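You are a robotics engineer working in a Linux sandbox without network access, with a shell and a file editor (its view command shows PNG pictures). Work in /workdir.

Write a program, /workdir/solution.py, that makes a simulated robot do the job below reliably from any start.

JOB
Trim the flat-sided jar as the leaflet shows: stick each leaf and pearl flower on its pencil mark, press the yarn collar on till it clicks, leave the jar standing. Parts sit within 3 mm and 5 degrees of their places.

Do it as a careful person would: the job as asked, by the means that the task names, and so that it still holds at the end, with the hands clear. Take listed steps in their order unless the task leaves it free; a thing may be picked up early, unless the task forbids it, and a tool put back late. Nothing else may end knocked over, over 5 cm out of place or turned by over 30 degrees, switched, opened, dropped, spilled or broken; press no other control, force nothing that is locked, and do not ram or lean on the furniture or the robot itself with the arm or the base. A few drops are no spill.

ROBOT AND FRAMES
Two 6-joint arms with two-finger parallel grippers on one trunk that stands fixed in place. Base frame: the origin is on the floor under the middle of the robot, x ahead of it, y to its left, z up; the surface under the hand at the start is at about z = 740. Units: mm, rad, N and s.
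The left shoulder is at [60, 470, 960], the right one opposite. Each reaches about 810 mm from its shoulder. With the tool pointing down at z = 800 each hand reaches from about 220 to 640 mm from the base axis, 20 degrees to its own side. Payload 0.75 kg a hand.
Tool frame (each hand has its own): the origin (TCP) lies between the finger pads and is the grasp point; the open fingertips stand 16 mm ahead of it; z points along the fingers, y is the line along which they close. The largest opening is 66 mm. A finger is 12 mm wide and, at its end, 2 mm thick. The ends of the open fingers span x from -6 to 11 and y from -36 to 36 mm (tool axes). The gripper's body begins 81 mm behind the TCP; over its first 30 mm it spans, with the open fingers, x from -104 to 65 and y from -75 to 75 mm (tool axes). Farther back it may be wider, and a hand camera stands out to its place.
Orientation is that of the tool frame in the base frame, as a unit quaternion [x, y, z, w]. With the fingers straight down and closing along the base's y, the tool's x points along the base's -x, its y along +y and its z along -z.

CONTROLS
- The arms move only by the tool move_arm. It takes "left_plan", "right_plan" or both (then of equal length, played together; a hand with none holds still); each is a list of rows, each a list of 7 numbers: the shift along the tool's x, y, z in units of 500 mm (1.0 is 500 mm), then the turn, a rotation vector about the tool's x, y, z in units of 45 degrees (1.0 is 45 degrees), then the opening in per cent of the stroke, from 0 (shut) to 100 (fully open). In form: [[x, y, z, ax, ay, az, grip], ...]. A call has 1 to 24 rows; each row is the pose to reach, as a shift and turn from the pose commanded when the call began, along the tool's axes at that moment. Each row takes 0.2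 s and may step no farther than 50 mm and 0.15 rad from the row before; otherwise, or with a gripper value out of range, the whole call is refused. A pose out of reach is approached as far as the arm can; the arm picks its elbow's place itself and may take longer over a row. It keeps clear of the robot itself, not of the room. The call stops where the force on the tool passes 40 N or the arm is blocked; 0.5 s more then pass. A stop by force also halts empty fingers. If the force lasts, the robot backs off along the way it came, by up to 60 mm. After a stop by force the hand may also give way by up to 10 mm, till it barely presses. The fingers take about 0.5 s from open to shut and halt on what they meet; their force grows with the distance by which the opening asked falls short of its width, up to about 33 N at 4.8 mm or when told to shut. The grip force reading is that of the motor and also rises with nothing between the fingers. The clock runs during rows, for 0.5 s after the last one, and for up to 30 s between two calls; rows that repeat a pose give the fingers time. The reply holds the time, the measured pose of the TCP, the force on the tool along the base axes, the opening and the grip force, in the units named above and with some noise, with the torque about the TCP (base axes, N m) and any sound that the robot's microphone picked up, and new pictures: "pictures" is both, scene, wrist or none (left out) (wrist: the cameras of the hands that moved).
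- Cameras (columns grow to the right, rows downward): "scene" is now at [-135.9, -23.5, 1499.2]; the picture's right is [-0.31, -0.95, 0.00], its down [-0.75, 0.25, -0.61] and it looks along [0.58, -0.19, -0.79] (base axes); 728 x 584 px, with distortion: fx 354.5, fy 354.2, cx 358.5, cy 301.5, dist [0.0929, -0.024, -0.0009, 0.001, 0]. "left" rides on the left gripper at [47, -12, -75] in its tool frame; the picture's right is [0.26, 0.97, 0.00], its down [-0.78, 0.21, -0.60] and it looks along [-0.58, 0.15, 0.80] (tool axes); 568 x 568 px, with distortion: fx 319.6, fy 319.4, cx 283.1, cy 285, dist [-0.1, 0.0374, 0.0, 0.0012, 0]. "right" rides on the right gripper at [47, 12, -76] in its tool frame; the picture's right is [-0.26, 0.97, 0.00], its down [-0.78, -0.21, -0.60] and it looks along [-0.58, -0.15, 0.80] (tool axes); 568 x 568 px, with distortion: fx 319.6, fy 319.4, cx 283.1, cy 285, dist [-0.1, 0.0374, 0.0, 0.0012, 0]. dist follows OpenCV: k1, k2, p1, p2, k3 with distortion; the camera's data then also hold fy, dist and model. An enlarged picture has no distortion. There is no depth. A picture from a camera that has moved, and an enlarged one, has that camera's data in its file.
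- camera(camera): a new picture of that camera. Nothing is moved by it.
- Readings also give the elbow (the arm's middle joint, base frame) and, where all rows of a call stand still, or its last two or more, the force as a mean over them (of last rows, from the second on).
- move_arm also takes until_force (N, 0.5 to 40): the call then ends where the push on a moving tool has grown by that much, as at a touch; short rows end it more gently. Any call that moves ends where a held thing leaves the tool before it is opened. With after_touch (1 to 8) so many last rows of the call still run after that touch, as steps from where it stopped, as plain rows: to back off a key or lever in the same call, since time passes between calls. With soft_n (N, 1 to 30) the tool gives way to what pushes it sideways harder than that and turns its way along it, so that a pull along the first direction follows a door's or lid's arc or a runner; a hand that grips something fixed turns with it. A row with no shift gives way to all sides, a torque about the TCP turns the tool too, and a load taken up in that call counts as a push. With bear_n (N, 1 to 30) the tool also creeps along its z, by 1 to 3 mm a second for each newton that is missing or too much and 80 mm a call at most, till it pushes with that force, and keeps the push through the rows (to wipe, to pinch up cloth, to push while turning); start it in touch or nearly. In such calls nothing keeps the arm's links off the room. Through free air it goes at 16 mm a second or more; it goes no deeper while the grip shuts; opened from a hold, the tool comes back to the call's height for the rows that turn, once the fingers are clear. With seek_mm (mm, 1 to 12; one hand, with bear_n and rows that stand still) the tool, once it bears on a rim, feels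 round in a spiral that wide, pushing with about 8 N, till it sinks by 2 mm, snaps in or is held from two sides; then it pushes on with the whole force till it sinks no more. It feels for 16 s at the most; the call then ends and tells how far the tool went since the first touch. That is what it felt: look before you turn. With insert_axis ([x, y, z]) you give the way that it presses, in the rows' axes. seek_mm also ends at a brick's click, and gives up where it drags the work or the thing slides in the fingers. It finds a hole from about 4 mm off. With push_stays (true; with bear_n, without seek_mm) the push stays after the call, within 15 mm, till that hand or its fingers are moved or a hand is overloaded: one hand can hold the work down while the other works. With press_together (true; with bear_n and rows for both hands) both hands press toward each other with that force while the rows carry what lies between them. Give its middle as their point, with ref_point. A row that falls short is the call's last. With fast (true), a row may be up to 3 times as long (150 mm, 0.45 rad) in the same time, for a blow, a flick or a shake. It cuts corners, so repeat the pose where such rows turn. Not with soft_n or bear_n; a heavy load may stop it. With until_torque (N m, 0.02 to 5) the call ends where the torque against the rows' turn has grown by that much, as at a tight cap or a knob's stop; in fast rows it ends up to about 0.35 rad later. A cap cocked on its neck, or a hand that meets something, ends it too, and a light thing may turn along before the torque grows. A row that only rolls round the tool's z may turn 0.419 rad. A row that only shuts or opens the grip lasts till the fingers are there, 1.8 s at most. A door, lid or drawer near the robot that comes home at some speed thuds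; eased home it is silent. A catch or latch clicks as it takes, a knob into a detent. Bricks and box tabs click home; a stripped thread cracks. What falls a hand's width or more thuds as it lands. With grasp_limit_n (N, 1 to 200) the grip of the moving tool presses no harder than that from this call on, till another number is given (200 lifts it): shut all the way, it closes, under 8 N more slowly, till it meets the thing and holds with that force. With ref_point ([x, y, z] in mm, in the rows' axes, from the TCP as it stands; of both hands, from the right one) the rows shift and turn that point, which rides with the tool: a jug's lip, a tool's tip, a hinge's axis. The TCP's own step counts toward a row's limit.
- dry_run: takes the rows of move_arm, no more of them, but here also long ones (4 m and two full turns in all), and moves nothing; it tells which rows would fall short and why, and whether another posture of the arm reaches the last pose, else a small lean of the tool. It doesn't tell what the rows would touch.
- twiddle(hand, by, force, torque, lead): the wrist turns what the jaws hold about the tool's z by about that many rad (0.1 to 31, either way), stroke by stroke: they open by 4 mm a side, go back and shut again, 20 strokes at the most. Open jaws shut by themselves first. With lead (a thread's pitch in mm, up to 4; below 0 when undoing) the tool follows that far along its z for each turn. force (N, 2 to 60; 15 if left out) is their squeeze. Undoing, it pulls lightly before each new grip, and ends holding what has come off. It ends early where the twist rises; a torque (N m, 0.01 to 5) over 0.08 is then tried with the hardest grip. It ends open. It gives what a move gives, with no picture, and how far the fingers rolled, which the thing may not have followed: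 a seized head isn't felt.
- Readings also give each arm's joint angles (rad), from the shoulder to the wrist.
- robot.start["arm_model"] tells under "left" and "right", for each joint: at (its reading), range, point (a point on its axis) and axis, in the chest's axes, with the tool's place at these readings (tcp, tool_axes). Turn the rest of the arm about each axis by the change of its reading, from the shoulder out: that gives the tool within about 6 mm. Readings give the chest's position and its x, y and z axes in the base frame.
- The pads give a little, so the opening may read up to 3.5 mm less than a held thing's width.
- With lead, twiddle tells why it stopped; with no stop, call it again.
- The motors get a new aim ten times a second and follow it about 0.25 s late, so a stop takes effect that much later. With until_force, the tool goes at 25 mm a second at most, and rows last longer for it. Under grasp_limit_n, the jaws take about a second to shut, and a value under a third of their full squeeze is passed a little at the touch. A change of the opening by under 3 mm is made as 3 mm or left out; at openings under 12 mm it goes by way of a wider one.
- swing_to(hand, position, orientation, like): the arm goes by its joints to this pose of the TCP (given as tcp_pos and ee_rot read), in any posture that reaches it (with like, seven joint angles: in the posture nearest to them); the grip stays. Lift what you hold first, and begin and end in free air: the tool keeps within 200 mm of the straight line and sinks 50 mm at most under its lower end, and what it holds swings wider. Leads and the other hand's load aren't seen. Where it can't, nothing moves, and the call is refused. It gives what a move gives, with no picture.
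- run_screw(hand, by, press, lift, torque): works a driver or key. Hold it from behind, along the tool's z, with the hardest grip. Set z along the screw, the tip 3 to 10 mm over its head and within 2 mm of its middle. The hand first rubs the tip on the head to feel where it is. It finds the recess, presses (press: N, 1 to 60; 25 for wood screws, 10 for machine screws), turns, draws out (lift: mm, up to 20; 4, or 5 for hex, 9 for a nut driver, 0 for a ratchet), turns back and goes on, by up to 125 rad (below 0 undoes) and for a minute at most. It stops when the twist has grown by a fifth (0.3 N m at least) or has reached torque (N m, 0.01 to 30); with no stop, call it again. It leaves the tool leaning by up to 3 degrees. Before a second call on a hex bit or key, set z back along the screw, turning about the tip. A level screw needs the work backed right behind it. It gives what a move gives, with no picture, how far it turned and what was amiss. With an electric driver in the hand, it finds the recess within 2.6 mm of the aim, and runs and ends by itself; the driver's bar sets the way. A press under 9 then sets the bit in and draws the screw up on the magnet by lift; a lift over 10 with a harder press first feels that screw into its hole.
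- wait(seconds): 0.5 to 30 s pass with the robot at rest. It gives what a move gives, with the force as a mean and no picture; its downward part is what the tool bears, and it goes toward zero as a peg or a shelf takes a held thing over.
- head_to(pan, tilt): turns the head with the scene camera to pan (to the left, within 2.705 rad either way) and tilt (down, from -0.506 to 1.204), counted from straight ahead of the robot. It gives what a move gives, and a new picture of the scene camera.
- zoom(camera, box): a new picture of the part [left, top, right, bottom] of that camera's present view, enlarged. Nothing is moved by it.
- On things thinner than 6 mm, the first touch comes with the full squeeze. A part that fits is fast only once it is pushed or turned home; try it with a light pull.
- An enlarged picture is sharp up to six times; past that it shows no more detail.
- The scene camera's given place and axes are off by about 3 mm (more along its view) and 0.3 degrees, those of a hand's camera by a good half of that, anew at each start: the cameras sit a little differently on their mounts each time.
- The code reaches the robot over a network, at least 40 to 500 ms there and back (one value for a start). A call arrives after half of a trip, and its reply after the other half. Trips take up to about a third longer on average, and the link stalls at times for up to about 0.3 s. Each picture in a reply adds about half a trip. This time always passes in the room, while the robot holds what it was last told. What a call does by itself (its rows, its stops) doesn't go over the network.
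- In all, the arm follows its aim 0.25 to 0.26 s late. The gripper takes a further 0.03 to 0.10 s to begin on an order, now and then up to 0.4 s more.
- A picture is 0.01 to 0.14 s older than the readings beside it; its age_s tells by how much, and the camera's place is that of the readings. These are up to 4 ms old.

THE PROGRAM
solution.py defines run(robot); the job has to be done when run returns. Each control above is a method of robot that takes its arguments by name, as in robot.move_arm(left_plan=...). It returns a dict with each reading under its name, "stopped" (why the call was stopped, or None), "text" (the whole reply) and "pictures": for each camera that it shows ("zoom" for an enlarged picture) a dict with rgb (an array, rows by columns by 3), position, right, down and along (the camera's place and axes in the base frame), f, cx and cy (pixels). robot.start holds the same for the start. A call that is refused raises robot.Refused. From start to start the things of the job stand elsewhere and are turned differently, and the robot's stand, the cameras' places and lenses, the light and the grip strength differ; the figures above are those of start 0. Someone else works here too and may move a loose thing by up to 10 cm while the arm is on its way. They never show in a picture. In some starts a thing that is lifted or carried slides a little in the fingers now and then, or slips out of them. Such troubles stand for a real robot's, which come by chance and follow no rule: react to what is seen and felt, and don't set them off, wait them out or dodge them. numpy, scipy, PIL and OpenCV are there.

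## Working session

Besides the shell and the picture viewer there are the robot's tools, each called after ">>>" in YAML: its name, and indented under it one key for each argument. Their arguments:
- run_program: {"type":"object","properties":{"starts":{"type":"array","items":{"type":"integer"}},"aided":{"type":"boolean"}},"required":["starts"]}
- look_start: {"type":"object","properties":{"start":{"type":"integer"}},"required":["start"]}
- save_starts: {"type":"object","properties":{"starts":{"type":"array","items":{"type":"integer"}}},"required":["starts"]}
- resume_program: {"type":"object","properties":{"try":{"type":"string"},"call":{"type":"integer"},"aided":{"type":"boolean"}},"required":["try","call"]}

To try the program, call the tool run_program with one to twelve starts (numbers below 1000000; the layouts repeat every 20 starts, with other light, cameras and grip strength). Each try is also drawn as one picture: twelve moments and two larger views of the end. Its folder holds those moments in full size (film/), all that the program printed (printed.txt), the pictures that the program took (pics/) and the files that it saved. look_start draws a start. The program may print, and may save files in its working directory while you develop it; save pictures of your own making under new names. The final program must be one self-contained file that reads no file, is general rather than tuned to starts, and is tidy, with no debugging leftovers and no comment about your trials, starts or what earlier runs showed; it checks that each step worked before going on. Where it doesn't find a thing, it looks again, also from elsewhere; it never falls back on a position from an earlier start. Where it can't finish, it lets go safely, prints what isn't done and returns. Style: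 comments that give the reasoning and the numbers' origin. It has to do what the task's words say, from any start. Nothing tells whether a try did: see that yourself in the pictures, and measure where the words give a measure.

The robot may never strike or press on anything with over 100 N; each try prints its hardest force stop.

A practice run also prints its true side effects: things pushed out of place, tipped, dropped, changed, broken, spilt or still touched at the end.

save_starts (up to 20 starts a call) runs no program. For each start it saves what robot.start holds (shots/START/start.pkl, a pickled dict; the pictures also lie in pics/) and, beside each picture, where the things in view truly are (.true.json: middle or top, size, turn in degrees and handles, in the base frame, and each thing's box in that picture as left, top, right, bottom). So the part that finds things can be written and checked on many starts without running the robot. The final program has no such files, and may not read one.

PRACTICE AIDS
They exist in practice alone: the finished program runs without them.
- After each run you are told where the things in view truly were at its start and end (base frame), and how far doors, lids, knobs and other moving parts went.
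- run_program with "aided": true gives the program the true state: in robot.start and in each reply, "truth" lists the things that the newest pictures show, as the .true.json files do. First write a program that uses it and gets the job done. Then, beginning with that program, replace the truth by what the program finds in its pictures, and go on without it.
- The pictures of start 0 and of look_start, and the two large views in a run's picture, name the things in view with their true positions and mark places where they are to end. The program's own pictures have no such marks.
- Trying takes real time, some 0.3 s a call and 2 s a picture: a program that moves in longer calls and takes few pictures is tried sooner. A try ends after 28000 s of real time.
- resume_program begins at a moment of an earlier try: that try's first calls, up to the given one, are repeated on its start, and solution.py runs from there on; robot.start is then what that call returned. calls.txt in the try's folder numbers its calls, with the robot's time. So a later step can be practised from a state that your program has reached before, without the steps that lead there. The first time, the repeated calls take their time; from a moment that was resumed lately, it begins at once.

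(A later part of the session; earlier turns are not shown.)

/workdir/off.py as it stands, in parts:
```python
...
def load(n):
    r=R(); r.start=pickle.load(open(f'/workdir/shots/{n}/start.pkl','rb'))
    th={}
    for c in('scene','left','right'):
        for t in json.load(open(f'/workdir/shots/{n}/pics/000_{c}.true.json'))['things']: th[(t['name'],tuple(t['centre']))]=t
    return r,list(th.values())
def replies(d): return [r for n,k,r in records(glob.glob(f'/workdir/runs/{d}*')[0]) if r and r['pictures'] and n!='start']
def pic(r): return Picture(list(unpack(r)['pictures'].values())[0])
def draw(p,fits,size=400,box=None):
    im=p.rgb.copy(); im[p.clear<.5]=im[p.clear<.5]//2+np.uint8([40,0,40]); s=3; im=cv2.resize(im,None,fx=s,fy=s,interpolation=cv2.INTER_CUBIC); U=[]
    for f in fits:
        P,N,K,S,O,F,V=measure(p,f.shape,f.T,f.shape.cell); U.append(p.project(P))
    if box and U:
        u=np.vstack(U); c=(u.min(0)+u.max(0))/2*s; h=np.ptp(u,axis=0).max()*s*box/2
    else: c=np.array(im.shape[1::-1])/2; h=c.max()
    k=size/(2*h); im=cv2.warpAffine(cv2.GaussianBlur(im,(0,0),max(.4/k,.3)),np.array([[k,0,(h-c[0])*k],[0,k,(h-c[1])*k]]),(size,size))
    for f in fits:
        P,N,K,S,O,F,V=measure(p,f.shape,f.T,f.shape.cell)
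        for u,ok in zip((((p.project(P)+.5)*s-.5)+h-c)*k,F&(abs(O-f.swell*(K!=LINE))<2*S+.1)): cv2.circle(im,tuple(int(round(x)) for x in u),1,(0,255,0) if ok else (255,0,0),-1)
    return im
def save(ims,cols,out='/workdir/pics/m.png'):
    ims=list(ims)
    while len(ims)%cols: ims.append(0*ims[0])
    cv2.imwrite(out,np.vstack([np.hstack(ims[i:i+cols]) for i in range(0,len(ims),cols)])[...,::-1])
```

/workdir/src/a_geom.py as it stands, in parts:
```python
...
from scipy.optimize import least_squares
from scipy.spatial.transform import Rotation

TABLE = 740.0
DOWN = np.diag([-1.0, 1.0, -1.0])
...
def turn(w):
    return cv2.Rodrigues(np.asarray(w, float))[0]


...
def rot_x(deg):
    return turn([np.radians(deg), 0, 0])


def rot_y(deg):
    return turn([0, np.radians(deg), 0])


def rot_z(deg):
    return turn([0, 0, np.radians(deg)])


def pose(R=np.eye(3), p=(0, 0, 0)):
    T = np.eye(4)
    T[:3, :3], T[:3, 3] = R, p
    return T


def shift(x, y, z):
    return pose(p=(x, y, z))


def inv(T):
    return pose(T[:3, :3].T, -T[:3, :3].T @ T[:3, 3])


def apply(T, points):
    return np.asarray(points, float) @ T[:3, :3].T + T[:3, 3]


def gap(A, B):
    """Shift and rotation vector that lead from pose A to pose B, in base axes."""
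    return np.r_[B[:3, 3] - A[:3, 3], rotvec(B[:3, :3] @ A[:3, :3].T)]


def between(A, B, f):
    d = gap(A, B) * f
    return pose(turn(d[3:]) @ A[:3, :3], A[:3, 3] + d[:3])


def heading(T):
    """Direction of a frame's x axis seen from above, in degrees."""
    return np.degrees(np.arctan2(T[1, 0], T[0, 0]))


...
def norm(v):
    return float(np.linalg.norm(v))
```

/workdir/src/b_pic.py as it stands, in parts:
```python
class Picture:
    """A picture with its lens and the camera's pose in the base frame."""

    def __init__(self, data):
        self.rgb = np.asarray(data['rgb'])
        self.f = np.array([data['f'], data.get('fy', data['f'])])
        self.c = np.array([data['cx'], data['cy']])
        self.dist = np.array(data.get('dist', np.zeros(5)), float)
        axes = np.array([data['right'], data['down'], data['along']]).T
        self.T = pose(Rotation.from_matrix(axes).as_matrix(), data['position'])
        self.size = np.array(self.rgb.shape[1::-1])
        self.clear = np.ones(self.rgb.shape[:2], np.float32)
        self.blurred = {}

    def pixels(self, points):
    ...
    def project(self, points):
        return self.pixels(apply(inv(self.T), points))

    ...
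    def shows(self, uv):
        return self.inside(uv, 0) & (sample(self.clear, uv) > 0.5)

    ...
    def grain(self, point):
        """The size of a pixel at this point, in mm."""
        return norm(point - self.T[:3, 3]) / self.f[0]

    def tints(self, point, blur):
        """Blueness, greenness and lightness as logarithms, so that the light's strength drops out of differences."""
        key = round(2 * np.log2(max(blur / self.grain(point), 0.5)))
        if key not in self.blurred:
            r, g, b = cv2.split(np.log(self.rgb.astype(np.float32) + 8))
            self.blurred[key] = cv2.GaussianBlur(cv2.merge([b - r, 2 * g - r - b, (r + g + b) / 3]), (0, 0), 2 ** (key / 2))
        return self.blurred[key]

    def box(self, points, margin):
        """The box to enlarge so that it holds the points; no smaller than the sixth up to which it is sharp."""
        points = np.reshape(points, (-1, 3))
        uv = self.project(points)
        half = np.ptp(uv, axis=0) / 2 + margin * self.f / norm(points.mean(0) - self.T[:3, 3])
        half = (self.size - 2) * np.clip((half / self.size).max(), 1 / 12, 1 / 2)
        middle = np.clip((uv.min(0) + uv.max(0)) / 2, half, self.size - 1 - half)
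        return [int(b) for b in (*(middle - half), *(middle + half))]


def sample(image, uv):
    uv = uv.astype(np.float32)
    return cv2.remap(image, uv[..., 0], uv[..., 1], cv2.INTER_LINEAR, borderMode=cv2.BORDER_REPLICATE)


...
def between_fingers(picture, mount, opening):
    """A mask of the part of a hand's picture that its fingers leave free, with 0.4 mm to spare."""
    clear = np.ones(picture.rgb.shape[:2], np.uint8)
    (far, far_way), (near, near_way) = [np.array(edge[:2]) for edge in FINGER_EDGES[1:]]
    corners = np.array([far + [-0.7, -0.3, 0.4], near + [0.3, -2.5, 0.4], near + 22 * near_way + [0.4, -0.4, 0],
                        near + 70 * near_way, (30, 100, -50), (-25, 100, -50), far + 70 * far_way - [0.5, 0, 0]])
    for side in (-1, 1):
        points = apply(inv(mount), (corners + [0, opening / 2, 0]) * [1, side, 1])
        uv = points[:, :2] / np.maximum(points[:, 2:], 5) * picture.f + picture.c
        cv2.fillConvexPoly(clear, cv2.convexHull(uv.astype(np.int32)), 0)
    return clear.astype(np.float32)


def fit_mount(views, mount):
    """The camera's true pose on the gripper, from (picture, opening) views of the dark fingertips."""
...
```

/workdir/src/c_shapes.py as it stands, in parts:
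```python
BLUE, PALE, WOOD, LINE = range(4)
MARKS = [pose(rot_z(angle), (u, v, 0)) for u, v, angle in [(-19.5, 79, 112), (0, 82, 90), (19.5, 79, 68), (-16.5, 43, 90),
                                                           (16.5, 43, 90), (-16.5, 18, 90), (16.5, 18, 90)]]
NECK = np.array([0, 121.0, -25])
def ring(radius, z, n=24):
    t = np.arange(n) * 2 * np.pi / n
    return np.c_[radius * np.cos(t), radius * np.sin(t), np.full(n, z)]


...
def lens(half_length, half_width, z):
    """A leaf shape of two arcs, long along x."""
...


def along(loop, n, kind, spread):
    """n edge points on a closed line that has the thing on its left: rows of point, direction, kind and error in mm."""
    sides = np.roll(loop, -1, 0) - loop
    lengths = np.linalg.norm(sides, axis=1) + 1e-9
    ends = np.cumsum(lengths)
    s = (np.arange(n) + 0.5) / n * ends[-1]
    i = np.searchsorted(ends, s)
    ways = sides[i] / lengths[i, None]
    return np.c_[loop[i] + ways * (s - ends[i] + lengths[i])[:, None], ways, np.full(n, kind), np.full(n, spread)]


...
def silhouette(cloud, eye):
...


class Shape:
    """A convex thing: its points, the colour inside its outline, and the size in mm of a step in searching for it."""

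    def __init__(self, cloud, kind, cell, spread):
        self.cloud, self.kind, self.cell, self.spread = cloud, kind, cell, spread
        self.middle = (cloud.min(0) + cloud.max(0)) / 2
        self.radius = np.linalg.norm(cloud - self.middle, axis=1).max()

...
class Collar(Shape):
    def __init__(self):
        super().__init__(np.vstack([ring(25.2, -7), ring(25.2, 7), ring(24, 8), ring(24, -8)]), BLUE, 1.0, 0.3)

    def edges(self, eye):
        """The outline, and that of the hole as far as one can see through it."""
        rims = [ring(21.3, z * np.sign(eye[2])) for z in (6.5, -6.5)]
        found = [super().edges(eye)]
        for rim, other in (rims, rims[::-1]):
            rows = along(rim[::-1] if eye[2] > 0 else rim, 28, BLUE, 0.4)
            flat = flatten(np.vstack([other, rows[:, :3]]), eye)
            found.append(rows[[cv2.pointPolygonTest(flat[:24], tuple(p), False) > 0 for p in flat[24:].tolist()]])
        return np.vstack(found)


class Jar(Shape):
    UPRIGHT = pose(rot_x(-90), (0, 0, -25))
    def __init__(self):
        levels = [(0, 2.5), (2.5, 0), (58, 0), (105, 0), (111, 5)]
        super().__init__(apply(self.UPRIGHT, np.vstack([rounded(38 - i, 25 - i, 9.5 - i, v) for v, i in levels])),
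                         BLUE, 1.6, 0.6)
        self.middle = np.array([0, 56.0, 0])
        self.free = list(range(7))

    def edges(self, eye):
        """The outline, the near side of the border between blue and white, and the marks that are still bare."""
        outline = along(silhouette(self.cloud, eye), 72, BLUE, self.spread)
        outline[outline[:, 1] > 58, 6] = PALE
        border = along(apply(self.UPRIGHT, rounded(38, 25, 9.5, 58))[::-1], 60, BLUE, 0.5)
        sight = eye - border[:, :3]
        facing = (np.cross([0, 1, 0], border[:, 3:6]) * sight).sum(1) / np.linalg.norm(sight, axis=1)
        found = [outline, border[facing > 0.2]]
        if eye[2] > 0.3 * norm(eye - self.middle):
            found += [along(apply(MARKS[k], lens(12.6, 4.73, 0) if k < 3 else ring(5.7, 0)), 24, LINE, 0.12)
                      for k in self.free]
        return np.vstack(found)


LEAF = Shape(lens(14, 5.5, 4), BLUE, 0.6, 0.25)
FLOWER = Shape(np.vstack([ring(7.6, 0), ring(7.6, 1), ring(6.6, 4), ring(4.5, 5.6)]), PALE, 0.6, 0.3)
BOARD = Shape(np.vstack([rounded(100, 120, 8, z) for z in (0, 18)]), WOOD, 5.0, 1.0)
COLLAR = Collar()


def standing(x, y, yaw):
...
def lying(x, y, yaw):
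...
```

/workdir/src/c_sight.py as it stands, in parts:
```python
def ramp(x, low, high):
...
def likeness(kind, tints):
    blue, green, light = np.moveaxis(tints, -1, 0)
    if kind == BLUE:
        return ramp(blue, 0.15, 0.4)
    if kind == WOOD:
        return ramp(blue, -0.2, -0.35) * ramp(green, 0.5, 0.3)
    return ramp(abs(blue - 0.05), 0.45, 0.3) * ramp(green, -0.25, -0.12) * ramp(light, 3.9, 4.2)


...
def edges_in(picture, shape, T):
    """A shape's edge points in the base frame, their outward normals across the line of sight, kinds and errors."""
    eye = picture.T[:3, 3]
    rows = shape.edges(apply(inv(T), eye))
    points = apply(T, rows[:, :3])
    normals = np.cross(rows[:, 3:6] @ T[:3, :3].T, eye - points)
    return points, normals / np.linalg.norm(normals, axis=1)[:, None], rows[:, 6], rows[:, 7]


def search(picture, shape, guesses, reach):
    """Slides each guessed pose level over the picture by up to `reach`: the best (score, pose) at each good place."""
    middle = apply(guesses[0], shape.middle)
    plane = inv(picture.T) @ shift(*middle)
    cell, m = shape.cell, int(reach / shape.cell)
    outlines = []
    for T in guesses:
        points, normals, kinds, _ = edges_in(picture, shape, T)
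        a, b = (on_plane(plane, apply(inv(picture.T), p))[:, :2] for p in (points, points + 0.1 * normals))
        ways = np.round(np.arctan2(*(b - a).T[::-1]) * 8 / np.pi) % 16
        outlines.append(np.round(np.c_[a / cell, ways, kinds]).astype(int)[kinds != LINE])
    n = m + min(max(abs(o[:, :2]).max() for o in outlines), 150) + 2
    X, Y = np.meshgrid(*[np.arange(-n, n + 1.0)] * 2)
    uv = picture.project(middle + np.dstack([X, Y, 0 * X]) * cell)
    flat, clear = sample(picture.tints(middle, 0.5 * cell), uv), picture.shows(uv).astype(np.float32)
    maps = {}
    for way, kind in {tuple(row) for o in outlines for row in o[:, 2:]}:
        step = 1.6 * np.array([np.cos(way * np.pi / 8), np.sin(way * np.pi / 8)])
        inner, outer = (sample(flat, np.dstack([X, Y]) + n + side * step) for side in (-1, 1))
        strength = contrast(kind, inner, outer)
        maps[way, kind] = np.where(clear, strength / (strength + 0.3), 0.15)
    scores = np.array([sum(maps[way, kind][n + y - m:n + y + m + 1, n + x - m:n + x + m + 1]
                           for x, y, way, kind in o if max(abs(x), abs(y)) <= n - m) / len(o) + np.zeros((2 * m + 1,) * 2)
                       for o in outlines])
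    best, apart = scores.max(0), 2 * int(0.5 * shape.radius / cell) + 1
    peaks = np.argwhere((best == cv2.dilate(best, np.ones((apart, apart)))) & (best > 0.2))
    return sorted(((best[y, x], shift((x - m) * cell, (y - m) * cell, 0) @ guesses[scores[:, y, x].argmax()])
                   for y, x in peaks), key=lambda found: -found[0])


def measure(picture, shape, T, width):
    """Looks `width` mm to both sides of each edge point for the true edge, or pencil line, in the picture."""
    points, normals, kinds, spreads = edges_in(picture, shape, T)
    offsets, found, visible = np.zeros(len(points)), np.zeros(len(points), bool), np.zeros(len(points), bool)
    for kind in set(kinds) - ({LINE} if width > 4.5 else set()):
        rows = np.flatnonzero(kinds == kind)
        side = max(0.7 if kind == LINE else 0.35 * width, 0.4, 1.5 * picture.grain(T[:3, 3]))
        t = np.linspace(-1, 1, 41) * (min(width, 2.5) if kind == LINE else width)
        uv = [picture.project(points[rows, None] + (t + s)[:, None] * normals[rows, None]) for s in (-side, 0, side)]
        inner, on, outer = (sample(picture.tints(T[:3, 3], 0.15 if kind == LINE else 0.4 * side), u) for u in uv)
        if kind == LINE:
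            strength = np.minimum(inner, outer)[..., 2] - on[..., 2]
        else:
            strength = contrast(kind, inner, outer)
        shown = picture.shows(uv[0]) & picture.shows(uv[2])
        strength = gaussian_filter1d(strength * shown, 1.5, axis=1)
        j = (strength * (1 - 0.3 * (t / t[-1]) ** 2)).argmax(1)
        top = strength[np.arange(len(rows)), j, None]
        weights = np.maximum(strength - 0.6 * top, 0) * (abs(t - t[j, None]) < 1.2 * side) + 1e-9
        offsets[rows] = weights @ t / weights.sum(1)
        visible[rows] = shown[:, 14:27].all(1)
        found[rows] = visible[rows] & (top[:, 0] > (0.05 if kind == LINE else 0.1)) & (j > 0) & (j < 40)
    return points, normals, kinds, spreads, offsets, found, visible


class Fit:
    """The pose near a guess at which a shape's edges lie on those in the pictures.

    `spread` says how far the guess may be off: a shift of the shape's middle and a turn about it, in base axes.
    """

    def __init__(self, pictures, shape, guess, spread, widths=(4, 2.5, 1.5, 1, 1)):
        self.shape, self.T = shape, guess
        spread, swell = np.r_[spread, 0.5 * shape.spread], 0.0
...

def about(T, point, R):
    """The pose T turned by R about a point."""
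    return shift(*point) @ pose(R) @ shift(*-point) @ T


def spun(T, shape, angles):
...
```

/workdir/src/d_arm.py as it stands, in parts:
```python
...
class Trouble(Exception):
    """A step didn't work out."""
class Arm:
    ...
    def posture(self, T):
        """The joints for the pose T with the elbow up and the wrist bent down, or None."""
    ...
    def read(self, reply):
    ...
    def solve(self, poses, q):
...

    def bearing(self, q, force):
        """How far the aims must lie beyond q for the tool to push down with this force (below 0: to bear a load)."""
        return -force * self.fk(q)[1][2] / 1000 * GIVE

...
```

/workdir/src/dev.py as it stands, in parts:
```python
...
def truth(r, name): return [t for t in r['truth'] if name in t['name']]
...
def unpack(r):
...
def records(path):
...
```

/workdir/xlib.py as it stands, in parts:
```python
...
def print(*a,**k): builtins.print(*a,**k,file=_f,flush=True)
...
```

View /workdir/pics/m.png

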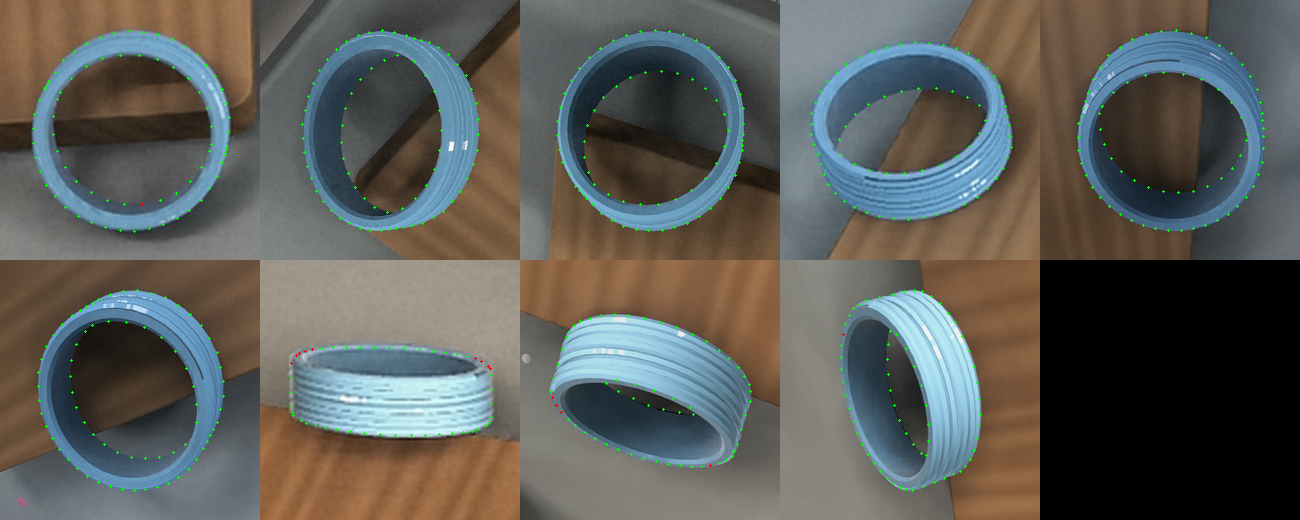

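```bash
cd /workdir; python3 - <<'E'
s=open('/workdir/src/b_pic.py').read()
s=s.replace("def __init__(self, data):","def __init__(self, data, cast=0.0):").replace("        self.blurred = {}\n","        self.cast, self.blurred = cast, {}\n")
s=s.replace("cv2.merge([b - r, 2","cv2.merge([b - r - self.cast, 2")
s=s.replace("""    def box(self""","""    def grey_cast(self):
        \"\"\"The blueness that this camera and light give to grey things, such as the table and the leaflet.\"\"\"
        r, _, b = np.log(self.rgb.reshape(-1, 3).T + 8.0)
        grey = (abs(b - r) < 0.3) & (r > np.median(r))
        return float(np.median((b - r)[grey])) if grey.any() else 0.0

    def box(self""")
open('/workdir/src/b_pic.py','w').write(s)
E
cat > t2.py <<'E'
from off import *
for d in('017_start21','017_start25','017_start32'):
    st=unpack(next(records('runs/'+d))[2]); R=replies(d); tr=R[0]; cast={c:Picture(p).grey_cast() for c,p in st['pictures'].items()}; print(d,{k:round(v,2) for k,v in cast.items()})
    for i,cam,shape,name,G in((1,'scene',LEAF,'glitter',[pose(rot_z(a),(0,0,770)) for a in range(0,180,12)]),(9,'left',LEAF,'glitter',[pose(rot_z(a),(0,0,770)) for a in range(0,180,12)]),(2,'scene',FLOWER,'pearl',[shift(0,0,770)]),(12,'right',FLOWER,'pearl',[shift(0,0,770)]),
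        *[(i,c,COLLAR,'collar',[shift(0,0,766)]+[pose(rot_z(az)@rot_y(40),(0,0,762)) for az in range(0,360,30)]) for i,c in((4,'scene'),(10,'left'))]):
        p=pic(R[i]); p.cast=cast[cam]; c=truth(tr,name)[0]['centre']; f=Fit([p],shape,search(p,shape,[shift(*c[:2],0)@g for g in G],30)[0][1],[3,3,2,.1,.1,.2])
        P,N,K,S=edges_in(p,shape,f.T); v=sample(p.tints(P[0],.6),p.project(P-1.5*N)[None])[0]; print('  ',cam,name,np.percentile(v,[10,50,90],axis=0).T.round(2).tolist())
E
python3 t2.py
cat > t3.py <<'E'
from off import *
R=[(n,k,r) for n,k,r in records('runs/012_start0')]; rob=type('R',(),{})(); rob.start=unpack(R[0][2])
A={n:Arm(rob,n) for n in('left','right')}; ims=[]; D=[1,1,1,57,57,57]
for n,ii in(('left',(51,53)),('right',(12,14))):
    a=A[n]; a.mount,ok=fit_mount([(pic(R[i][2]),R[i-1][2][n+'_grip_width']) for i in ii],a.mount)
for i in (60,68,72,74,82,93,113,124,144,163,180,188,192,194,200,207,223,245,311,330):
    n=R[i][1]['camera']; a=A[n]; a.read(R[i-1][2]); p=pic(R[i][2]); p.cast=Picture(rob.start['pictures'][n]).grey_cast(); p.T=a.mount.copy(); p.clear=between_fingers(p,a.mount,a.opening); p.T=shift(0,0,0)@pose(DOWN)@a.mount
    shape=LEAF if n=='left' else FLOWER; h={60:25,180:25,93:30,124:30,163:30,207:30,245:30,330:30}.get(i,0)
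    g=shift(-3.5,0,-17.2-h); c=search(p,shape,spun(g,shape,range(-20,21,5) if shape is LEAF else [0]),9); f=Fit([p],shape,c[0][1],[3,3,1,.003,.003,.2])
    print(i,np.round([x[0] for x in c],2),round(f.share,2),round(f.swell,2),gap(g,f.T)[[0,1,2,5]]*[1,1,1,57],(np.sqrt(np.diag(f.covariance))*D)[[0,1,2,5]]); ims.append(draw(p,[f],300,1.7))
save(ims,5)
E
python3 t3.py
```

```text
017_start21 {'scene': -0.02, 'right': 0.1, 'left': 0.0}
   scene glitter [[0.38, 0.63, 0.87], [-0.03, 0.03, 0.07], [4.31, 4.57, 4.76]]
   left glitter [[0.54, 0.78, 1.08], [0.04, 0.1, 0.15], [4.2, 4.42, 4.62]]
   scene pearl [[-0.1, -0.08, -0.05], [-0.04, -0.04, -0.03], [5.1, 5.22, 5.4]]
   right pearl [[-0.09, -0.07, -0.06], [-0.03, -0.03, -0.02], [5.24, 5.31, 5.48]]
   scene collar [[0.39, 0.5, 0.52], [0.08, 0.15, 0.17], [4.78, 5.05, 5.09]]
   left collar [[0.46, 0.52, 0.54], [0.14, 0.18, 0.2], [4.19, 4.94, 5.03]]
017_start25 {'scene': 0.09, 'right': 0.09, 'left': 0.06}
   scene glitter [[0.32, 0.68, 0.93], [-0.02, 0.04, 0.1], [4.23, 4.48, 4.66]]
   left glitter [[0.51, 0.79, 1.1], [-0.02, 0.05, 0.1], [4.1, 4.35, 4.53]]
   scene pearl [[-0.15, -0.1, -0.05], [-0.03, -0.03, -0.02], [4.98, 5.14, 5.4]]
   right pearl [[-0.1, -0.08, -0.03], [-0.02, -0.01, -0.01], [5.11, 5.28, 5.44]]
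   scene collar [[0.43, 0.48, 0.54], [0.11, 0.15, 0.19], [4.5, 5.05, 5.12]]
   left collar [[0.44, 0.53, 0.59], [0.08, 0.14, 0.16], [4.08, 4.8, 4.96]]
017_start32 {'scene': -0.14, 'right': -0.01, 'left': -0.07}
   scene glitter [[0.45, 0.74, 0.95], [-0.01, 0.03, 0.09], [4.36, 4.62, 4.8]]
   left glitter [[0.45, 0.75, 1.07], [-0.02, 0.05, 0.1], [4.24, 4.53, 4.71]]
   scene pearl [[-0.13, -0.09, -0.01], [-0.06, -0.04, -0.01], [4.91, 5.16, 5.45]]
   right pearl [[-0.1, -0.05, 0.02], [-0.04, -0.03, -0.02], [5.23, 5.41, 5.48]]
   scene collar [[0.28, 0.42, 0.53], [0.04, 0.12, 0.16], [4.77, 5.0, 5.38]]
   left collar [[0.37, 0.44, 0.53], [0.09, 0.15, 0.18], [4.11, 4.92, 5.29]]
60 [0.79] 1.0 -0.09 [ 2.23  1.43 -0.33  0.92] [1.83 0.54 4.71 1.7 ]
68 [0.79] 1.0 -0.12 [-0.65  2.08 -0.59  0.8 ] [1.81 0.6  3.9  1.86]
72 [0.49] 1.0 -0.13 [-0.98  0.11 -0.66  0.93] [3.12 0.97 7.   2.33]
74 [0.49] 1.0 -0.15 [-0.63  0.15 -0.83  0.16] [3.07 0.95 6.82 2.35]
82 [0.5] 0.96 -0.12 [-0.64  0.24 -0.61  0.26] [3.2  1.01 7.12 2.44]
93 [0.72] 1.0 -0.14 [ 0.04 -0.49 -0.43 -0.34] [1.76 0.47 5.   1.69]
113 [0.43] 0.96 0.04 [3.14 0.52 0.23 1.83] [3.4  0.93 6.66 2.19]
124 [0.71] 1.0 -0.14 [ 0.49  0.53 -0.42  1.07] [1.78 0.51 5.   1.71]
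144 [0.46] 0.96 -0.04 [ 1.1   0.02 -0.19  2.24] [3.15 0.93 6.59 2.09]
163 [0.72] 1.0 -0.16 [ 1.79  0.03 -0.57  1.51] [1.74 0.46 4.74 1.59]
180 [0.64] 1.0 0.01 [ 0.75 -0.82  0.04  1.22] [ 1.12  0.54  3.07 11.27]
188 [0.62] 0.98 0.06 [ 2.75 -1.42  0.21 -2.93] [ 1.26  0.54  2.58 10.97]
192 [0.46] 0.97 0.01 [ 2.54 -0.42  0.05 -1.88] [ 1.58  0.67  3.39 13.8 ]
194 [0.54 0.25] 0.97 0.01 [ 2.48 -0.46  0.01 -1.69] [ 1.59  0.72  3.43 13.88]
200 [0.54 0.26] 0.97 0.01 [ 2.54 -0.43  0.02 -2.42] [ 1.56  0.66  3.36 13.39]
207 [0.74] 1.0 0.09 [ 2.16 -2.66  0.22  0.83] [ 1.16  0.57  3.18 11.15]
223 [0.4  0.25] 0.76 -0.05 [ 1.69 -0.6  -0.16 -1.23] [ 1.77  0.8   4.03 15.81]
245 [0.75] 1.0 -0.02 [-1.08 -1.21 -0.05  0.07] [ 1.08  0.56  3.19 11.17]
311 [0.39 0.32 0.31] 0.93 -0.01 [ 1.58 -0.6  -0.01 -1.78] [ 1.51  0.68  3.31 13.39]
330 [0.74] 0.98 0.05 [ 2.75 -0.69  0.13 -1.46] [ 1.18  0.55  3.23 10.8 ]
```

View /workdir/pics/m.png

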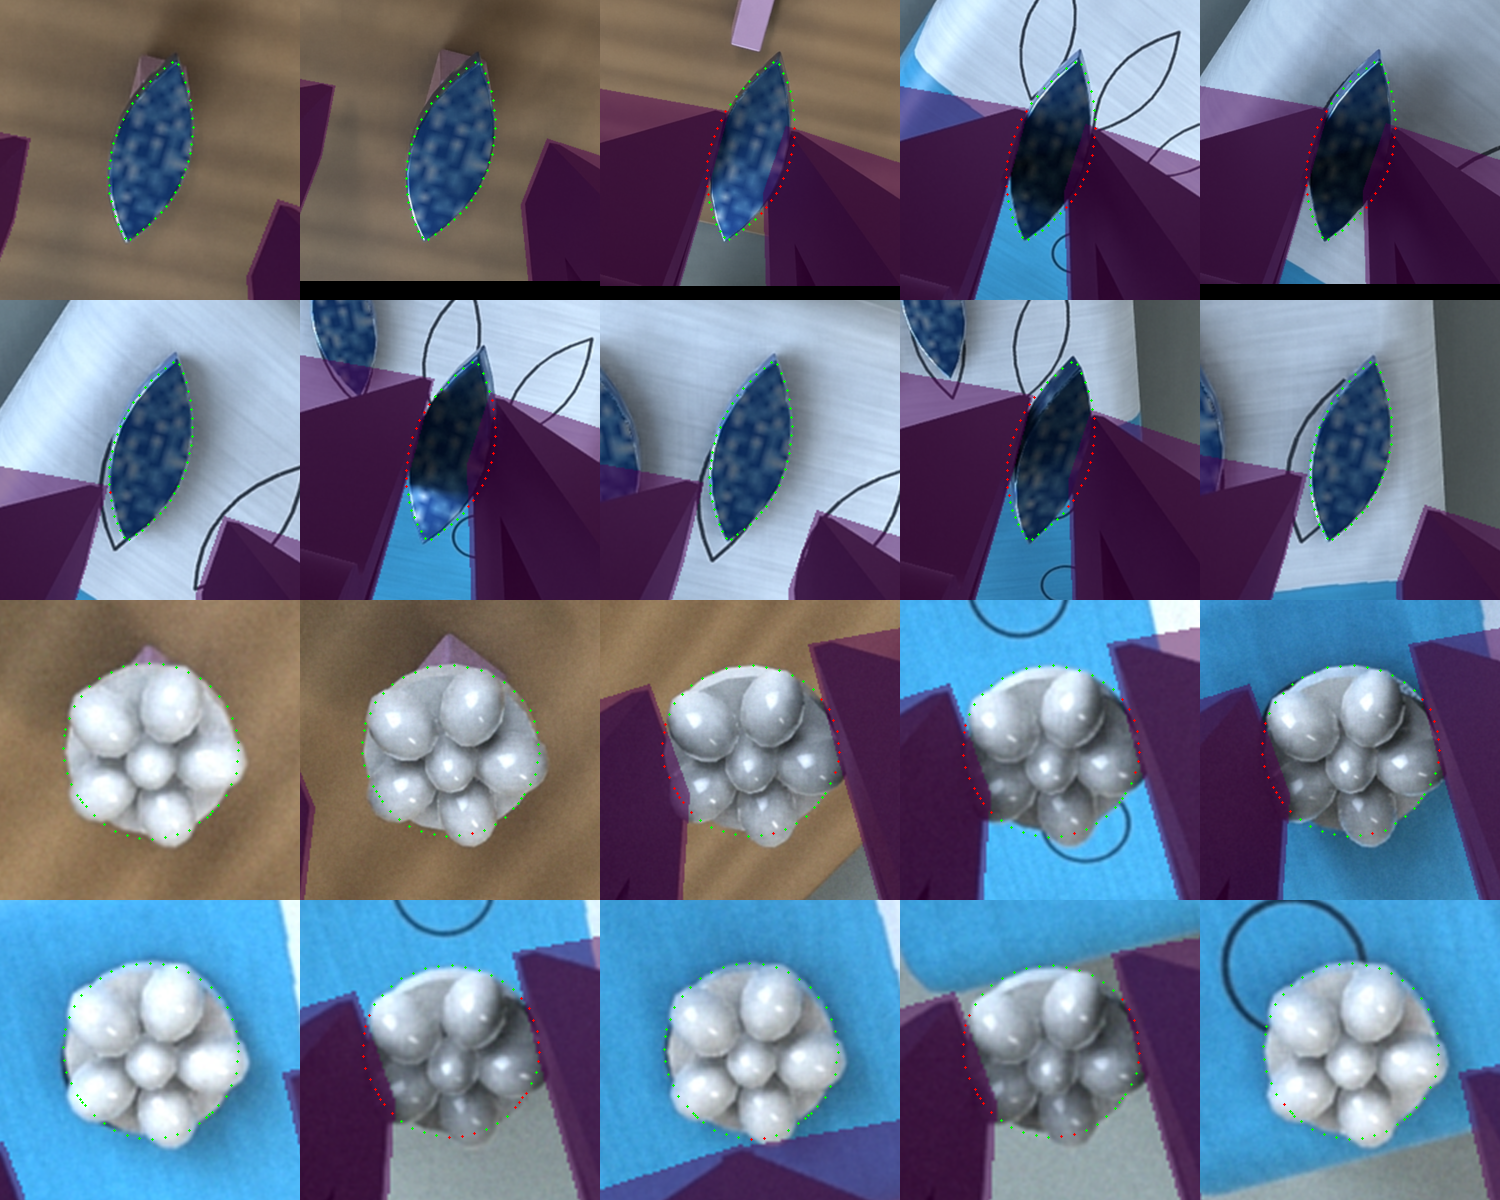

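```bash
cd /workdir
python3 - <<'E'
s=open('/workdir/src/b_pic.py').read()
s=s.replace("(30, 100, -50), (-25, 100, -50)","(0, 100, -50), (-25, 100, -50)")
open('/workdir/src/b_pic.py','w').write(s)

s=open('/workdir/src/c_shapes.py').read()
s=s.replace("def along(loop, n, kind, spread):","def along(loop, n, kind, spread, on_face=False):")
s=s.replace("ways, np.full(n, kind), np.full(n, spread)]","ways, np.tile([kind, spread, on_face], (n, 1))]")
s=s.replace("""    def __init__(self, cloud, kind, cell, spread):
        self.cloud, self.kind, self.cell, self.spread = cloud, kind, cell, spread
""","""    def __init__(self, cloud, kind, cell, spread, period=180):
        self.cloud, self.kind, self.cell, self.spread, self.period = cloud, kind, cell, spread, period
""")
s=s.replace("BLUE, 1.0, 0.3)","BLUE, 1.0, 0.3, 30)").replace("PALE, 0.6, 0.3)","PALE, 0.6, 0.3, 72)")
s=s.replace("        self.free = list(range(7))\n","        self.stuck = {}\n")
a=s.index("            found += [along(apply(MARKS[k]"); b=s.index("        return np.vstack(found)\n\n\nLEAF")
s=s[:a]+"""            for k, (mark, part) in enumerate(zip(MARKS, PARTS)):
                if k in self.stuck:
                    found.append(along(silhouette(apply(self.stuck[k], part.cloud), eye), 16, part.kind, 0.4, True))
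                else:
                    line = lens(12.6, 4.73, 0) if part is LEAF else ring(5.7, 0)
                    found.append(along(apply(mark, line), 24, LINE, 0.12, True))
"""+s[b:]
s=s.replace("COLLAR = Collar()\n","COLLAR = Collar()\nPARTS = [LEAF] * 3 + [FLOWER] * 4\n")
s=s.replace("Shape(lens(14, 5.5, 4), BLUE","Shape(lens(14, 5.5, 4), NAVY").replace("BLUE, PALE, WOOD, LINE = range(4)","BLUE, NAVY, PALE, WOOD, LINE = range(5)")
open('/workdir/src/c_shapes.py','w').write(s)

s=open('/workdir/src/c_sight.py').read()
s=s.replace("""        return ramp(blue, 0.15, 0.4)
""","""        return ramp(blue, 0.1, 0.3)
    if kind == NAVY:
        return ramp(blue, 0.1, 0.35) * ramp(green - 0.25 * blue, 0.15, 0.0)
""").replace("ramp(abs(blue - 0.05), 0.45, 0.3)","ramp(abs(blue), 0.4, 0.25)")
s=s.replace("[:, None], rows[:, 6], rows[:, 7]","[:, None], rows[:, 6], rows[:, 7], rows[:, 8] > 0")
s=s.replace("points, normals, kinds, _ = edges_in","points, normals, kinds, _, _ = edges_in")
s=s.replace("points, normals, kinds, spreads = edges_in","points, normals, kinds, spreads, face = edges_in")
s=s.replace("""    for kind in set(kinds) - ({LINE} if width > 4.5 else set()):
        rows = np.flatnonzero(kinds == kind)
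        side = max(0.7 if kind == LINE else 0.35 * width, 0.4, 1.5 * picture.grain(T[:3, 3]))
        t = np.linspace(-1, 1, 41) * (min(width, 2.5) if kind == LINE else width)
""","""    for kind, fine in set(zip(kinds, face)):
        if fine and width > 4.5:
            continue
        rows = np.flatnonzero((kinds == kind) & (face == fine))
        side = max(0.7 if fine else 0.35 * width, 0.4, 1.5 * picture.grain(T[:3, 3]))
        t = np.linspace(-1, 1, 41) * (min(width, 2.5) if fine else width)
""").replace("return points, normals, kinds, spreads, offsets, found, visible","return points, normals, kinds, spreads, face, offsets, found, visible")
a=s.index("class Fit:"); b=s.index("def about(")
s=s[:a]+'''def petal_turn(picture, T):
    """By how many degrees a flower's pearls are turned from its x axis: they are lighter than the gaps between."""
    points = np.array([ring(r, 4, 60) for r in (3.5, 4.5, 5.5)])
    uv = picture.project(apply(T, points))
    light, shown = sample(picture.tints(T[:3, 3], 0.3), uv)[..., 2], picture.shows(uv)
    light = (light - gaussian_filter1d(light, 5, mode='wrap')) * shown
    wave = (light * np.exp(5j * np.arctan2(points[..., 1], points[..., 0]))).sum() / max(shown.sum(), 1)
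    return np.degrees(np.angle(wave)) / 5, abs(wave)


class Fit:
    """The pose near a guess at which a shape's edges lie on those in the pictures.

    `spread` says how far the guess may be off: a shift of the shape's middle and a turn about it, in base axes.
    """

    def __init__(self, pictures, shape, guess, spread, widths=(4, 2.5, 1.5, 1, 0.7)):
        self.shape, self.T = shape, guess
        spread, swell = np.r_[spread, 0.5 * shape.spread], 0.0
        for width in shape.cell * np.array(widths):
            points, normals, kinds, errors, face, offsets, found, visible = (
                np.concatenate(part) for part in zip(*[measure(p, shape, self.T, width) for p in pictures]))
            before, middle = self.T, apply(self.T, shape.middle)
            H = np.c_[normals, np.cross(points - middle, normals), kinds != LINE]
            gone = np.r_[gap(guess @ shift(*shape.middle), before @ shift(*shape.middle)), 0]
            errors = np.maximum(errors, np.where(face, 0.35, 0.25) * (width - shape.cell))
            x = np.r_[np.zeros(6), swell]
            for scale in (6, 4, 3, 2, 2, 2):
                weights = found / errors ** 2 / (1 + ((offsets - H @ x) / (scale * errors)) ** 2) ** 2 / 3
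                information, pull = H.T @ (weights[:, None] * H), H.T @ (weights * offsets)
                x = np.linalg.solve(information + np.diag(spread ** -2), pull - gone / spread ** 2)
            swell = x[6]
            self.T = shift(*x[:3]) @ about(before, middle, turn(x[3:6]))
        hits = found & (abs(offsets - H @ x) < 2 * errors + 0.1)
        self.share, self.face = (hits[rows].sum() / max(visible[rows].sum(), 20) for rows in (~face, face))
        self.face_shown = visible[face].sum() >= 20
        self.swell = swell
        loose = np.r_[50, 50, 50, 0.5, 0.5, 0.5, spread[6]] ** -2
        covariance = np.linalg.inv(information + np.diag(loose))
        self.covariance = covariance[:6, :6]
        self.beyond = (covariance @ (pull + loose * np.r_[x[:6], 0]) - x)[:6]
        self.pearls = 1.0
        if shape is FLOWER:
            angle, self.pearls = petal_turn(pictures[-1], self.T)
            self.T = self.T @ pose(rot_z(angle))
            self.covariance[5], self.covariance[:, 5], self.beyond[5] = 0, 0, 0
            self.covariance[5, 5] = 0.08 ** 2


'''+s[b:]
open('/workdir/src/c_sight.py','w').write(s)
s=open('/workdir/off.py').read().replace("P,N,K,S,O,F,V=","P,N,K,S,_,O,F,V=")
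open('/workdir/off.py','w').write(s)
E
cat > src/e_plan.py <<'E'
TIP = np.array([3.5, 0, 16])
PAD = np.array([2.7, 0, 6])


def neck_grip(lean, around=0):
    """The tool in the jar's frame: `lean` degrees off the jar's axis, `around` degrees from the marked side."""
    R = rot_y(around) @ rot_x(lean - 90) @ np.array([[0, -1.0, 0], [-1, 0, 0], [0, 0, -1]])
    a = np.radians(lean)
    return pose(R, np.array([0, 114.5 + 6 * np.sin(a) + 10 * np.cos(a), -25]) - R @ PAD)


def top_grip(height, turned=0, lean=0):
    """The tool in a part's frame: from above, with the fingertips' lower corner at this height."""
    R = rot_z(turned) @ rot_y(lean) @ DOWN
    return pose(R, np.array([0, 0, height + 5.2 * abs(R[2, 0])]) - R @ TIP)


def raised(T, height):
    return shift(0, 0, height) @ T


def is_upright(J):
    return J[2, 1] > 0.9


def rising(J, n=15):
    """Poses that tip a lying jar up over the edge of its foot."""
    edge = np.r_[apply(J, [0, 0, -25])[:2], TABLE]
    axis = np.cross(J[:3, 1], [0, 0, 1])
    return [about(J, edge, turn(axis * f * np.pi / 2)) for f in np.linspace(0, 1, n + 1)]


def on_its_back(J):
    return J @ shift(0, 0, -50) @ pose(rot_x(-90)) @ shift(0, 0, 50)


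def gliding(J, to, angle, n=None):
    """Poses that take a standing jar's axis to a place while it turns by an angle."""
    neck = apply(J, NECK)
    way = np.r_[to[:2] - neck[:2], 0]
    n = n or int(max(norm(way) / 15, abs(angle) / 6)) + 1
    return [shift(*way * f) @ about(J, neck, rot_z(angle * f)) for f in np.linspace(0, 1, n + 1)]


def outline(left, right, low, high):
    """Points round a rectangle."""
    return along(np.array([(left, low, 0), (right, low, 0), (right, high, 0), (left, high, 0)], float), 44, 0, 0)[:, :3]


FOOT = outline(-38, 38, -50, 0)[:, [0, 2, 1]]
BED = outline(-40, 40, -50, 135)


class Table:
    """What is known to be table, and what lies on it."""

    def __init__(self, boards, jar):
        self.boards, self.things = boards, []
        corners = np.vstack([apply(B, BOARD.cloud) for B in boards] + [apply(jar, FOOT)])
        self.rim = ConvexHull(corners[:, :2]).equations

    def within(self, points):
        return -(points[..., :2] @ self.rim[:, :2].T + self.rim[:, 2]).max(-1)

    def off_boards(self, points):
        """The distance to the nearest board, below 0 over one."""
        points = np.concatenate([points[..., :2], 0 * points[..., :1]], -1)
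        return np.min([(abs(apply(inv(B), points)[..., :2]) - [100, 120]).max(-1) for B in self.boards], 0)

    def off_things(self, points, but=None):
        return np.min([np.linalg.norm(points[..., :2] - thing.T[:2, 3], axis=-1) - thing.shape.radius
                       for thing in self.things if thing is not but] + [np.full(points.shape[:-1], 999.0)], 0)

    def room(self, points):
        return np.minimum(self.off_boards(points), self.off_things(points))

    def places(self, step):
        """A grid over the table."""
        grid = np.stack(np.meshgrid(np.arange(200, 750, step), np.arange(-650, 650, step), [0.0]), -1).reshape(-1, 3)
        return grid[self.within(grid) > 0]


def tipping(arm, J):
    """The grip and the joints' way for tipping up a jar that lies at J, with the run-in at both ends; or None."""
    up = J[2, :3]
    for lean in (70, 60, 78):
        grip = neck_grip(lean, np.degrees(np.arctan2(up[0], up[2])))
        path = [T @ grip for T in rising(J, 3)]
        if arm.can_follow([path[0] @ shift(0, 0, -45)] + path + [path[-1] @ shift(0, 0, -45)]):
            return grip
    return None


def beyond_reach(arms, J, places=np.zeros(3)):
    """By how much the farthest mark of a lying jar, shifted by each of `places`, is too far for its arm."""
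    marks = apply(J, [mark[:3, 3] for mark in MARKS]) + places[..., None, :]
    shoulders = np.array([arms[part is FLOWER].points[1] for part in PARTS])
    return np.linalg.norm((marks - shoulders)[..., :2], axis=-1).max(-1) - 592


def choose_bed(table, arms):
    """Where to lay the jar down: with the most to spare to the boards, the table's rim and the arms' reach."""
    places, options = table.places(6), []
    for yaw in range(10, 71, 5):
        J = lying(0, 0, yaw)
        spots = places[beyond_reach(arms, J, places) < 0]
        bed = spots[:, None] + apply(J, BED)
        spare = np.min([table.room(bed).min(1), table.within(bed[:, BED[:, 1] < 90]).min(1) + 20,
                        -beyond_reach(arms, J, spots)], 0)
        options += [(min(s, 25) - 0.03 * x - 0.05 * abs(yaw - 40), x, y, yaw) for s, (x, y, _) in zip(spare, spots) if s > 2]
    for _, x, y, yaw in sorted(options, reverse=True)[:300]:
        if all(tipping(arms[1], lying(x + d, y + d, yaw)) is not None for d in (0, 8)):
            return lying(x, y, yaw)
    raise Trouble('there is no room to lay the jar down')


E
sed -i 's/^from scipy.spatial.transform import Rotation/from scipy.spatial import ConvexHull\nfrom scipy.spatial.transform import Rotation/' src/a_geom.py
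python3 - <<'E'
s=open('/workdir/src/d_arm.py').read()
s=s.replace("    def bearing(",'''    def can_follow(self, poses):
        """Whether the tool can go through these poses without the wrist having to unwind or flip."""
        last = None
        for T in poses:
            q = self.posture(T)
            if q is None or (abs(q[[3, 5]]) > 2.85).any() or (last is not None and abs(q - last).max() > 1.2):
                return False
            last = q
        return True

    def bearing(''')
open('/workdir/src/d_arm.py','w').write(s)
E
cat > t2.py <<'E'
from off import *
class Th:
    def __init__(s,T,shape): s.T,s.shape=T,shape
for n in range(20):
    r,T=load(n); arms=[Arm(r,'left'),Arm(r,'right')]; g=lambda s:[t for t in T if s in t['name']]
    j=g('sided')[0]; J=standing(*j['centre'][:2],j['yaw']); B=[pose(rot_z(b['yaw']),(*b['centre'][:2],740)) for b in g('board')]
    tb=Table(B,J); tb.things=[Th(shift(*c['centre']),COLLAR) for c in g('collar')]; t0=time.time()
    try: L=choose_bed(tb,arms)
    except Trouble: print(n,'none'); continue
    bed=apply(L,BED); G=tipping(arms[1],L); w=(rising(L)[-1]@G@shift(0,0,-245))[:3,3]; lf=g('leaflet')
    print(n,j['centre'][:2],L[:2,3],round(heading(L)),'room',round(tb.room(bed).min()),'rim',round(tb.within(bed[BED[:,1]<90]).min()),'minx',round(bed[BED[:,1]<112,0].min()),'reach',round(beyond_reach(arms,L)),'lean',round(np.degrees(np.arccos(-G[1,2]))),'wrist',w.round(),lf and (lf[0]['centre'][:2],lf[0]['yaw']),round(time.time()-t0,1))
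E
python3 t2.py
```

```text
0 [455.0, -100.0] [374. -92.] 30 room 25 rim 8 minx 289 reach -27 lean 78 wrist [ 509. -326.  917.] ([710.0, 5.0], -78.0) 0.2
1 [455.0, -100.0] [362. -80.] 40 room 29 rim 8 minx 267 reach -37 lean 70 wrist [ 529. -279.  952.] ([702.0, -119.0], -86.0) 0.2
2 [505.0, -50.0] [416. -74.] 40 room 15 rim 4 minx 321 reach -17 lean 78 wrist [ 590. -281.  917.] [] 0.9
3 [505.0, -50.0] [416. -74.] 40 room 96 rim -9 minx 321 reach -17 lean 78 wrist [ 590. -281.  917.] [] 0.8
4 [505.0, -50.0] [428. -80.] 40 room 61 rim -13 minx 333 reach -6 lean 78 wrist [ 602. -287.  917.] [] 0.6
5 [505.0, -150.0] [416. -74.] 40 room 20 rim -2 minx 321 reach -17 lean 78 wrist [ 590. -281.  917.] [] 0.2
6 [455.0, 50.0] [392. -50.] 45 room 23 rim 7 minx 293 reach -34 lean 78 wrist [ 583. -241.  917.] [] 0.9
7 [455.0, -100.0] [368. -86.] 40 room 29 rim 9 minx 273 reach -29 lean 70 wrist [ 535. -285.  952.] ([703.0, -12.0], -86.0) 0.2
8 [455.0, -100.0] [380. -68.] 40 room 29 rim 9 minx 285 reach -40 lean 70 wrist [ 547. -267.  952.] [] 0.2
9 none
10 [505.0, -50.0] [416. -74.] 40 room 48 rim 1 minx 321 reach -17 lean 78 wrist [ 590. -281.  917.] [] 0.5
11 [455.0, 0.0] [392. -68.] 40 room 66 rim 11 minx 297 reach -34 lean 78 wrist [ 566. -275.  917.] ([691.0, -101.0], -91.0) 0.2
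12 none
13 [455.0, -100.0] [398. -68.] 40 room 46 rim 7 minx 303 reach -31 lean 78 wrist [ 572. -275.  917.] ([721.0, -97.0], -87.0) 0.2
14 [455.0, -150.0] [380. -68.] 55 room 23 rim 4 minx 275 reach -28 lean 70 wrist [ 593. -217.  952.] ([734.0, -135.0], -81.0) 0.3
15 [505.0, -50.0] [422. -80.] 40 room 68 rim -14 minx 327 reach -9 lean 78 wrist [ 596. -287.  917.] [] 0.8
16 [427.0, -96.0] [392. -68.] 40 room 54 rim 6 minx 297 reach -34 lean 78 wrist [ 566. -275.  917.] [] 0.2
17 [505.0, -50.0] [422. -80.] 40 room 17 rim -11 minx 327 reach -9 lean 78 wrist [ 596. -287.  917.] [] 0.6
18 [455.0, -50.0] [374. -56.] 40 room 37 rim 9 minx 279 reach -45 lean 78 wrist [ 548. -263.  917.] [] 0.2
19 [405.0, -150.0] [ 332. -122.] 25 room 20 rim -1 minx 253 reach -19 lean 70 wrist [ 442. -358.  952.] ([677.0, -158.0], -90.0) 0.3
```

```bash
cd /workdir; grep -A13 -E '^--- (9|12) ' starts.txt | grep -E 'board|jar|collar|---' | cut -c1-80; cat > t2.py <<'E'
from off import *
r,T=load(0); arms=[Arm(r,'left'),Arm(r,'right')]; a=arms[1]; print(np.degrees(a.limits).round().tolist())
for yaw in range(-60,91,15):
    row=[]
    for x,y in((380,-40),(380,-80),(420,-40),(420,-80),(420,0),(460,-60)):
        J=lying(x,y,yaw); G=tipping(a,J); row.append(f"{round(beyond_reach(arms,J)):4d}/{'--' if G is None else round(np.degrees(np.arccos(-G[1,2])))}")
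    print(yaw,*row)
J=lying(420,-40,40); G=neck_grip(70); path=[T@G for T in rising(J,3)]
for T in [path[0]@shift(0,0,-45)]+path+[path[-1]@shift(0,0,-45)]:
    q=a.posture(T); print(None if q is None else np.degrees(q).round(), norm(T[:3,3]-200*T[:3,2]-a.points[1]))
E
python3 t2.py
```

```text
--- 9 [314.7, 160.6, 1032.3] [327.8, -130.0, 1047.0] [-0.127, 0.757] [-0.0, -0.0
    flat-sided jar [505.0, -50.0, 804.0] [76.0, 50.0, 129.0] -90.0 0 [740.0, 869
    yarn collar [480.0, 315.0, 766.0] [51.0, 51.0, 16.0] 156.0 0 [758.0, 773.0]
    leaf board [470.0, 236.0, 755.0] [200.0, 240.0, 30.0] -91.0 0 [740.0, 770.0]
    flower board [520.0, -277.0, 755.0] [200.0, 240.0, 30.0] -92.0 0 [740.0, 770
--- 10 [273.3, 94.2, 1080.9] [323.7, -140.1, 1062.8] [-0.038, 0.974] [-0.0, -0.1
    flat-sided jar [505.0, -50.0, 804.0] [76.0, 50.0, 129.0] -90.0 0 [740.0, 869
--- 12 [326.1, 136.3, 1056.7] [333.4, -113.2, 1002.8] [0.086, 1.009] [-0.1, -0.3
    flat-sided jar [448.0, -44.0, 804.0] [76.0, 50.0, 129.0] 5.0 0 [740.0, 869.0
    yarn collar [564.0, 392.0, 762.0] [51.0, 51.0, 16.0] 78.0 37 [739.0, 784.0]
    flower board [446.0, -244.0, 755.0] [200.0, 240.0, 30.0] -114.0 0 [740.0, 77
    leaf board [430.0, 366.0, 755.0] [200.0, 240.0, 30.0] -100.0 0 [740.0, 770.0
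--- 13 [327.7, 131.6, 1002.1] [377.0, -176.7, 1001.8] [0.143, 0.883] [-0.1, 0.1,
    flat-sided jar [455.0, -100.0, 804.0] [76.0, 50.0, 129.0] -90.0 0 [740.0, 86
[[-175.0, 175.0], [-104.0, 70.0], [2.0, 178.0], [-175.0, 175.0], [-105.0, 126.0], [-175.0, 175.0]]
-60   37/--   69/--   63/--   94/--   46/--  105/--
-45   17/--   48/--   43/--   73/--   45/--   85/--
-30   -4/--   27/--   22/--   52/--   45/--   64/--
-15  -10/--    7/--   15/--   31/--   46/--   43/--
0  -12/--  -11/--   13/--   13/--   44/--   24/--
15  -16/--  -25/--    8/--   -2/--   40/--   18/--
30  -23/--  -34/78    0/--  -12/--   33/--    9/--
45  -32/78  -26/70   -9/--   -7/70   23/--   -1/--
60  -41/--  -12/60  -18/--    6/--   14/--    9/--
75  -30/--    6/--  -12/--   23/--    9/--   25/--
90  -10/--   26/--    7/--   43/--    3/--   44/--
None 634.4774862419645
None 625.8274500561632
[ 56.  55.  46.  10.  77. -76.] 578.59552313733
[  41.   49.   58.   41.   76. -101.] 555.3877398864063
[  28.   60.   53.   67.   93. -116.] 565.4732235201392
[  24.   62.   48.   66.   98. -114.] 575.487610762931
```

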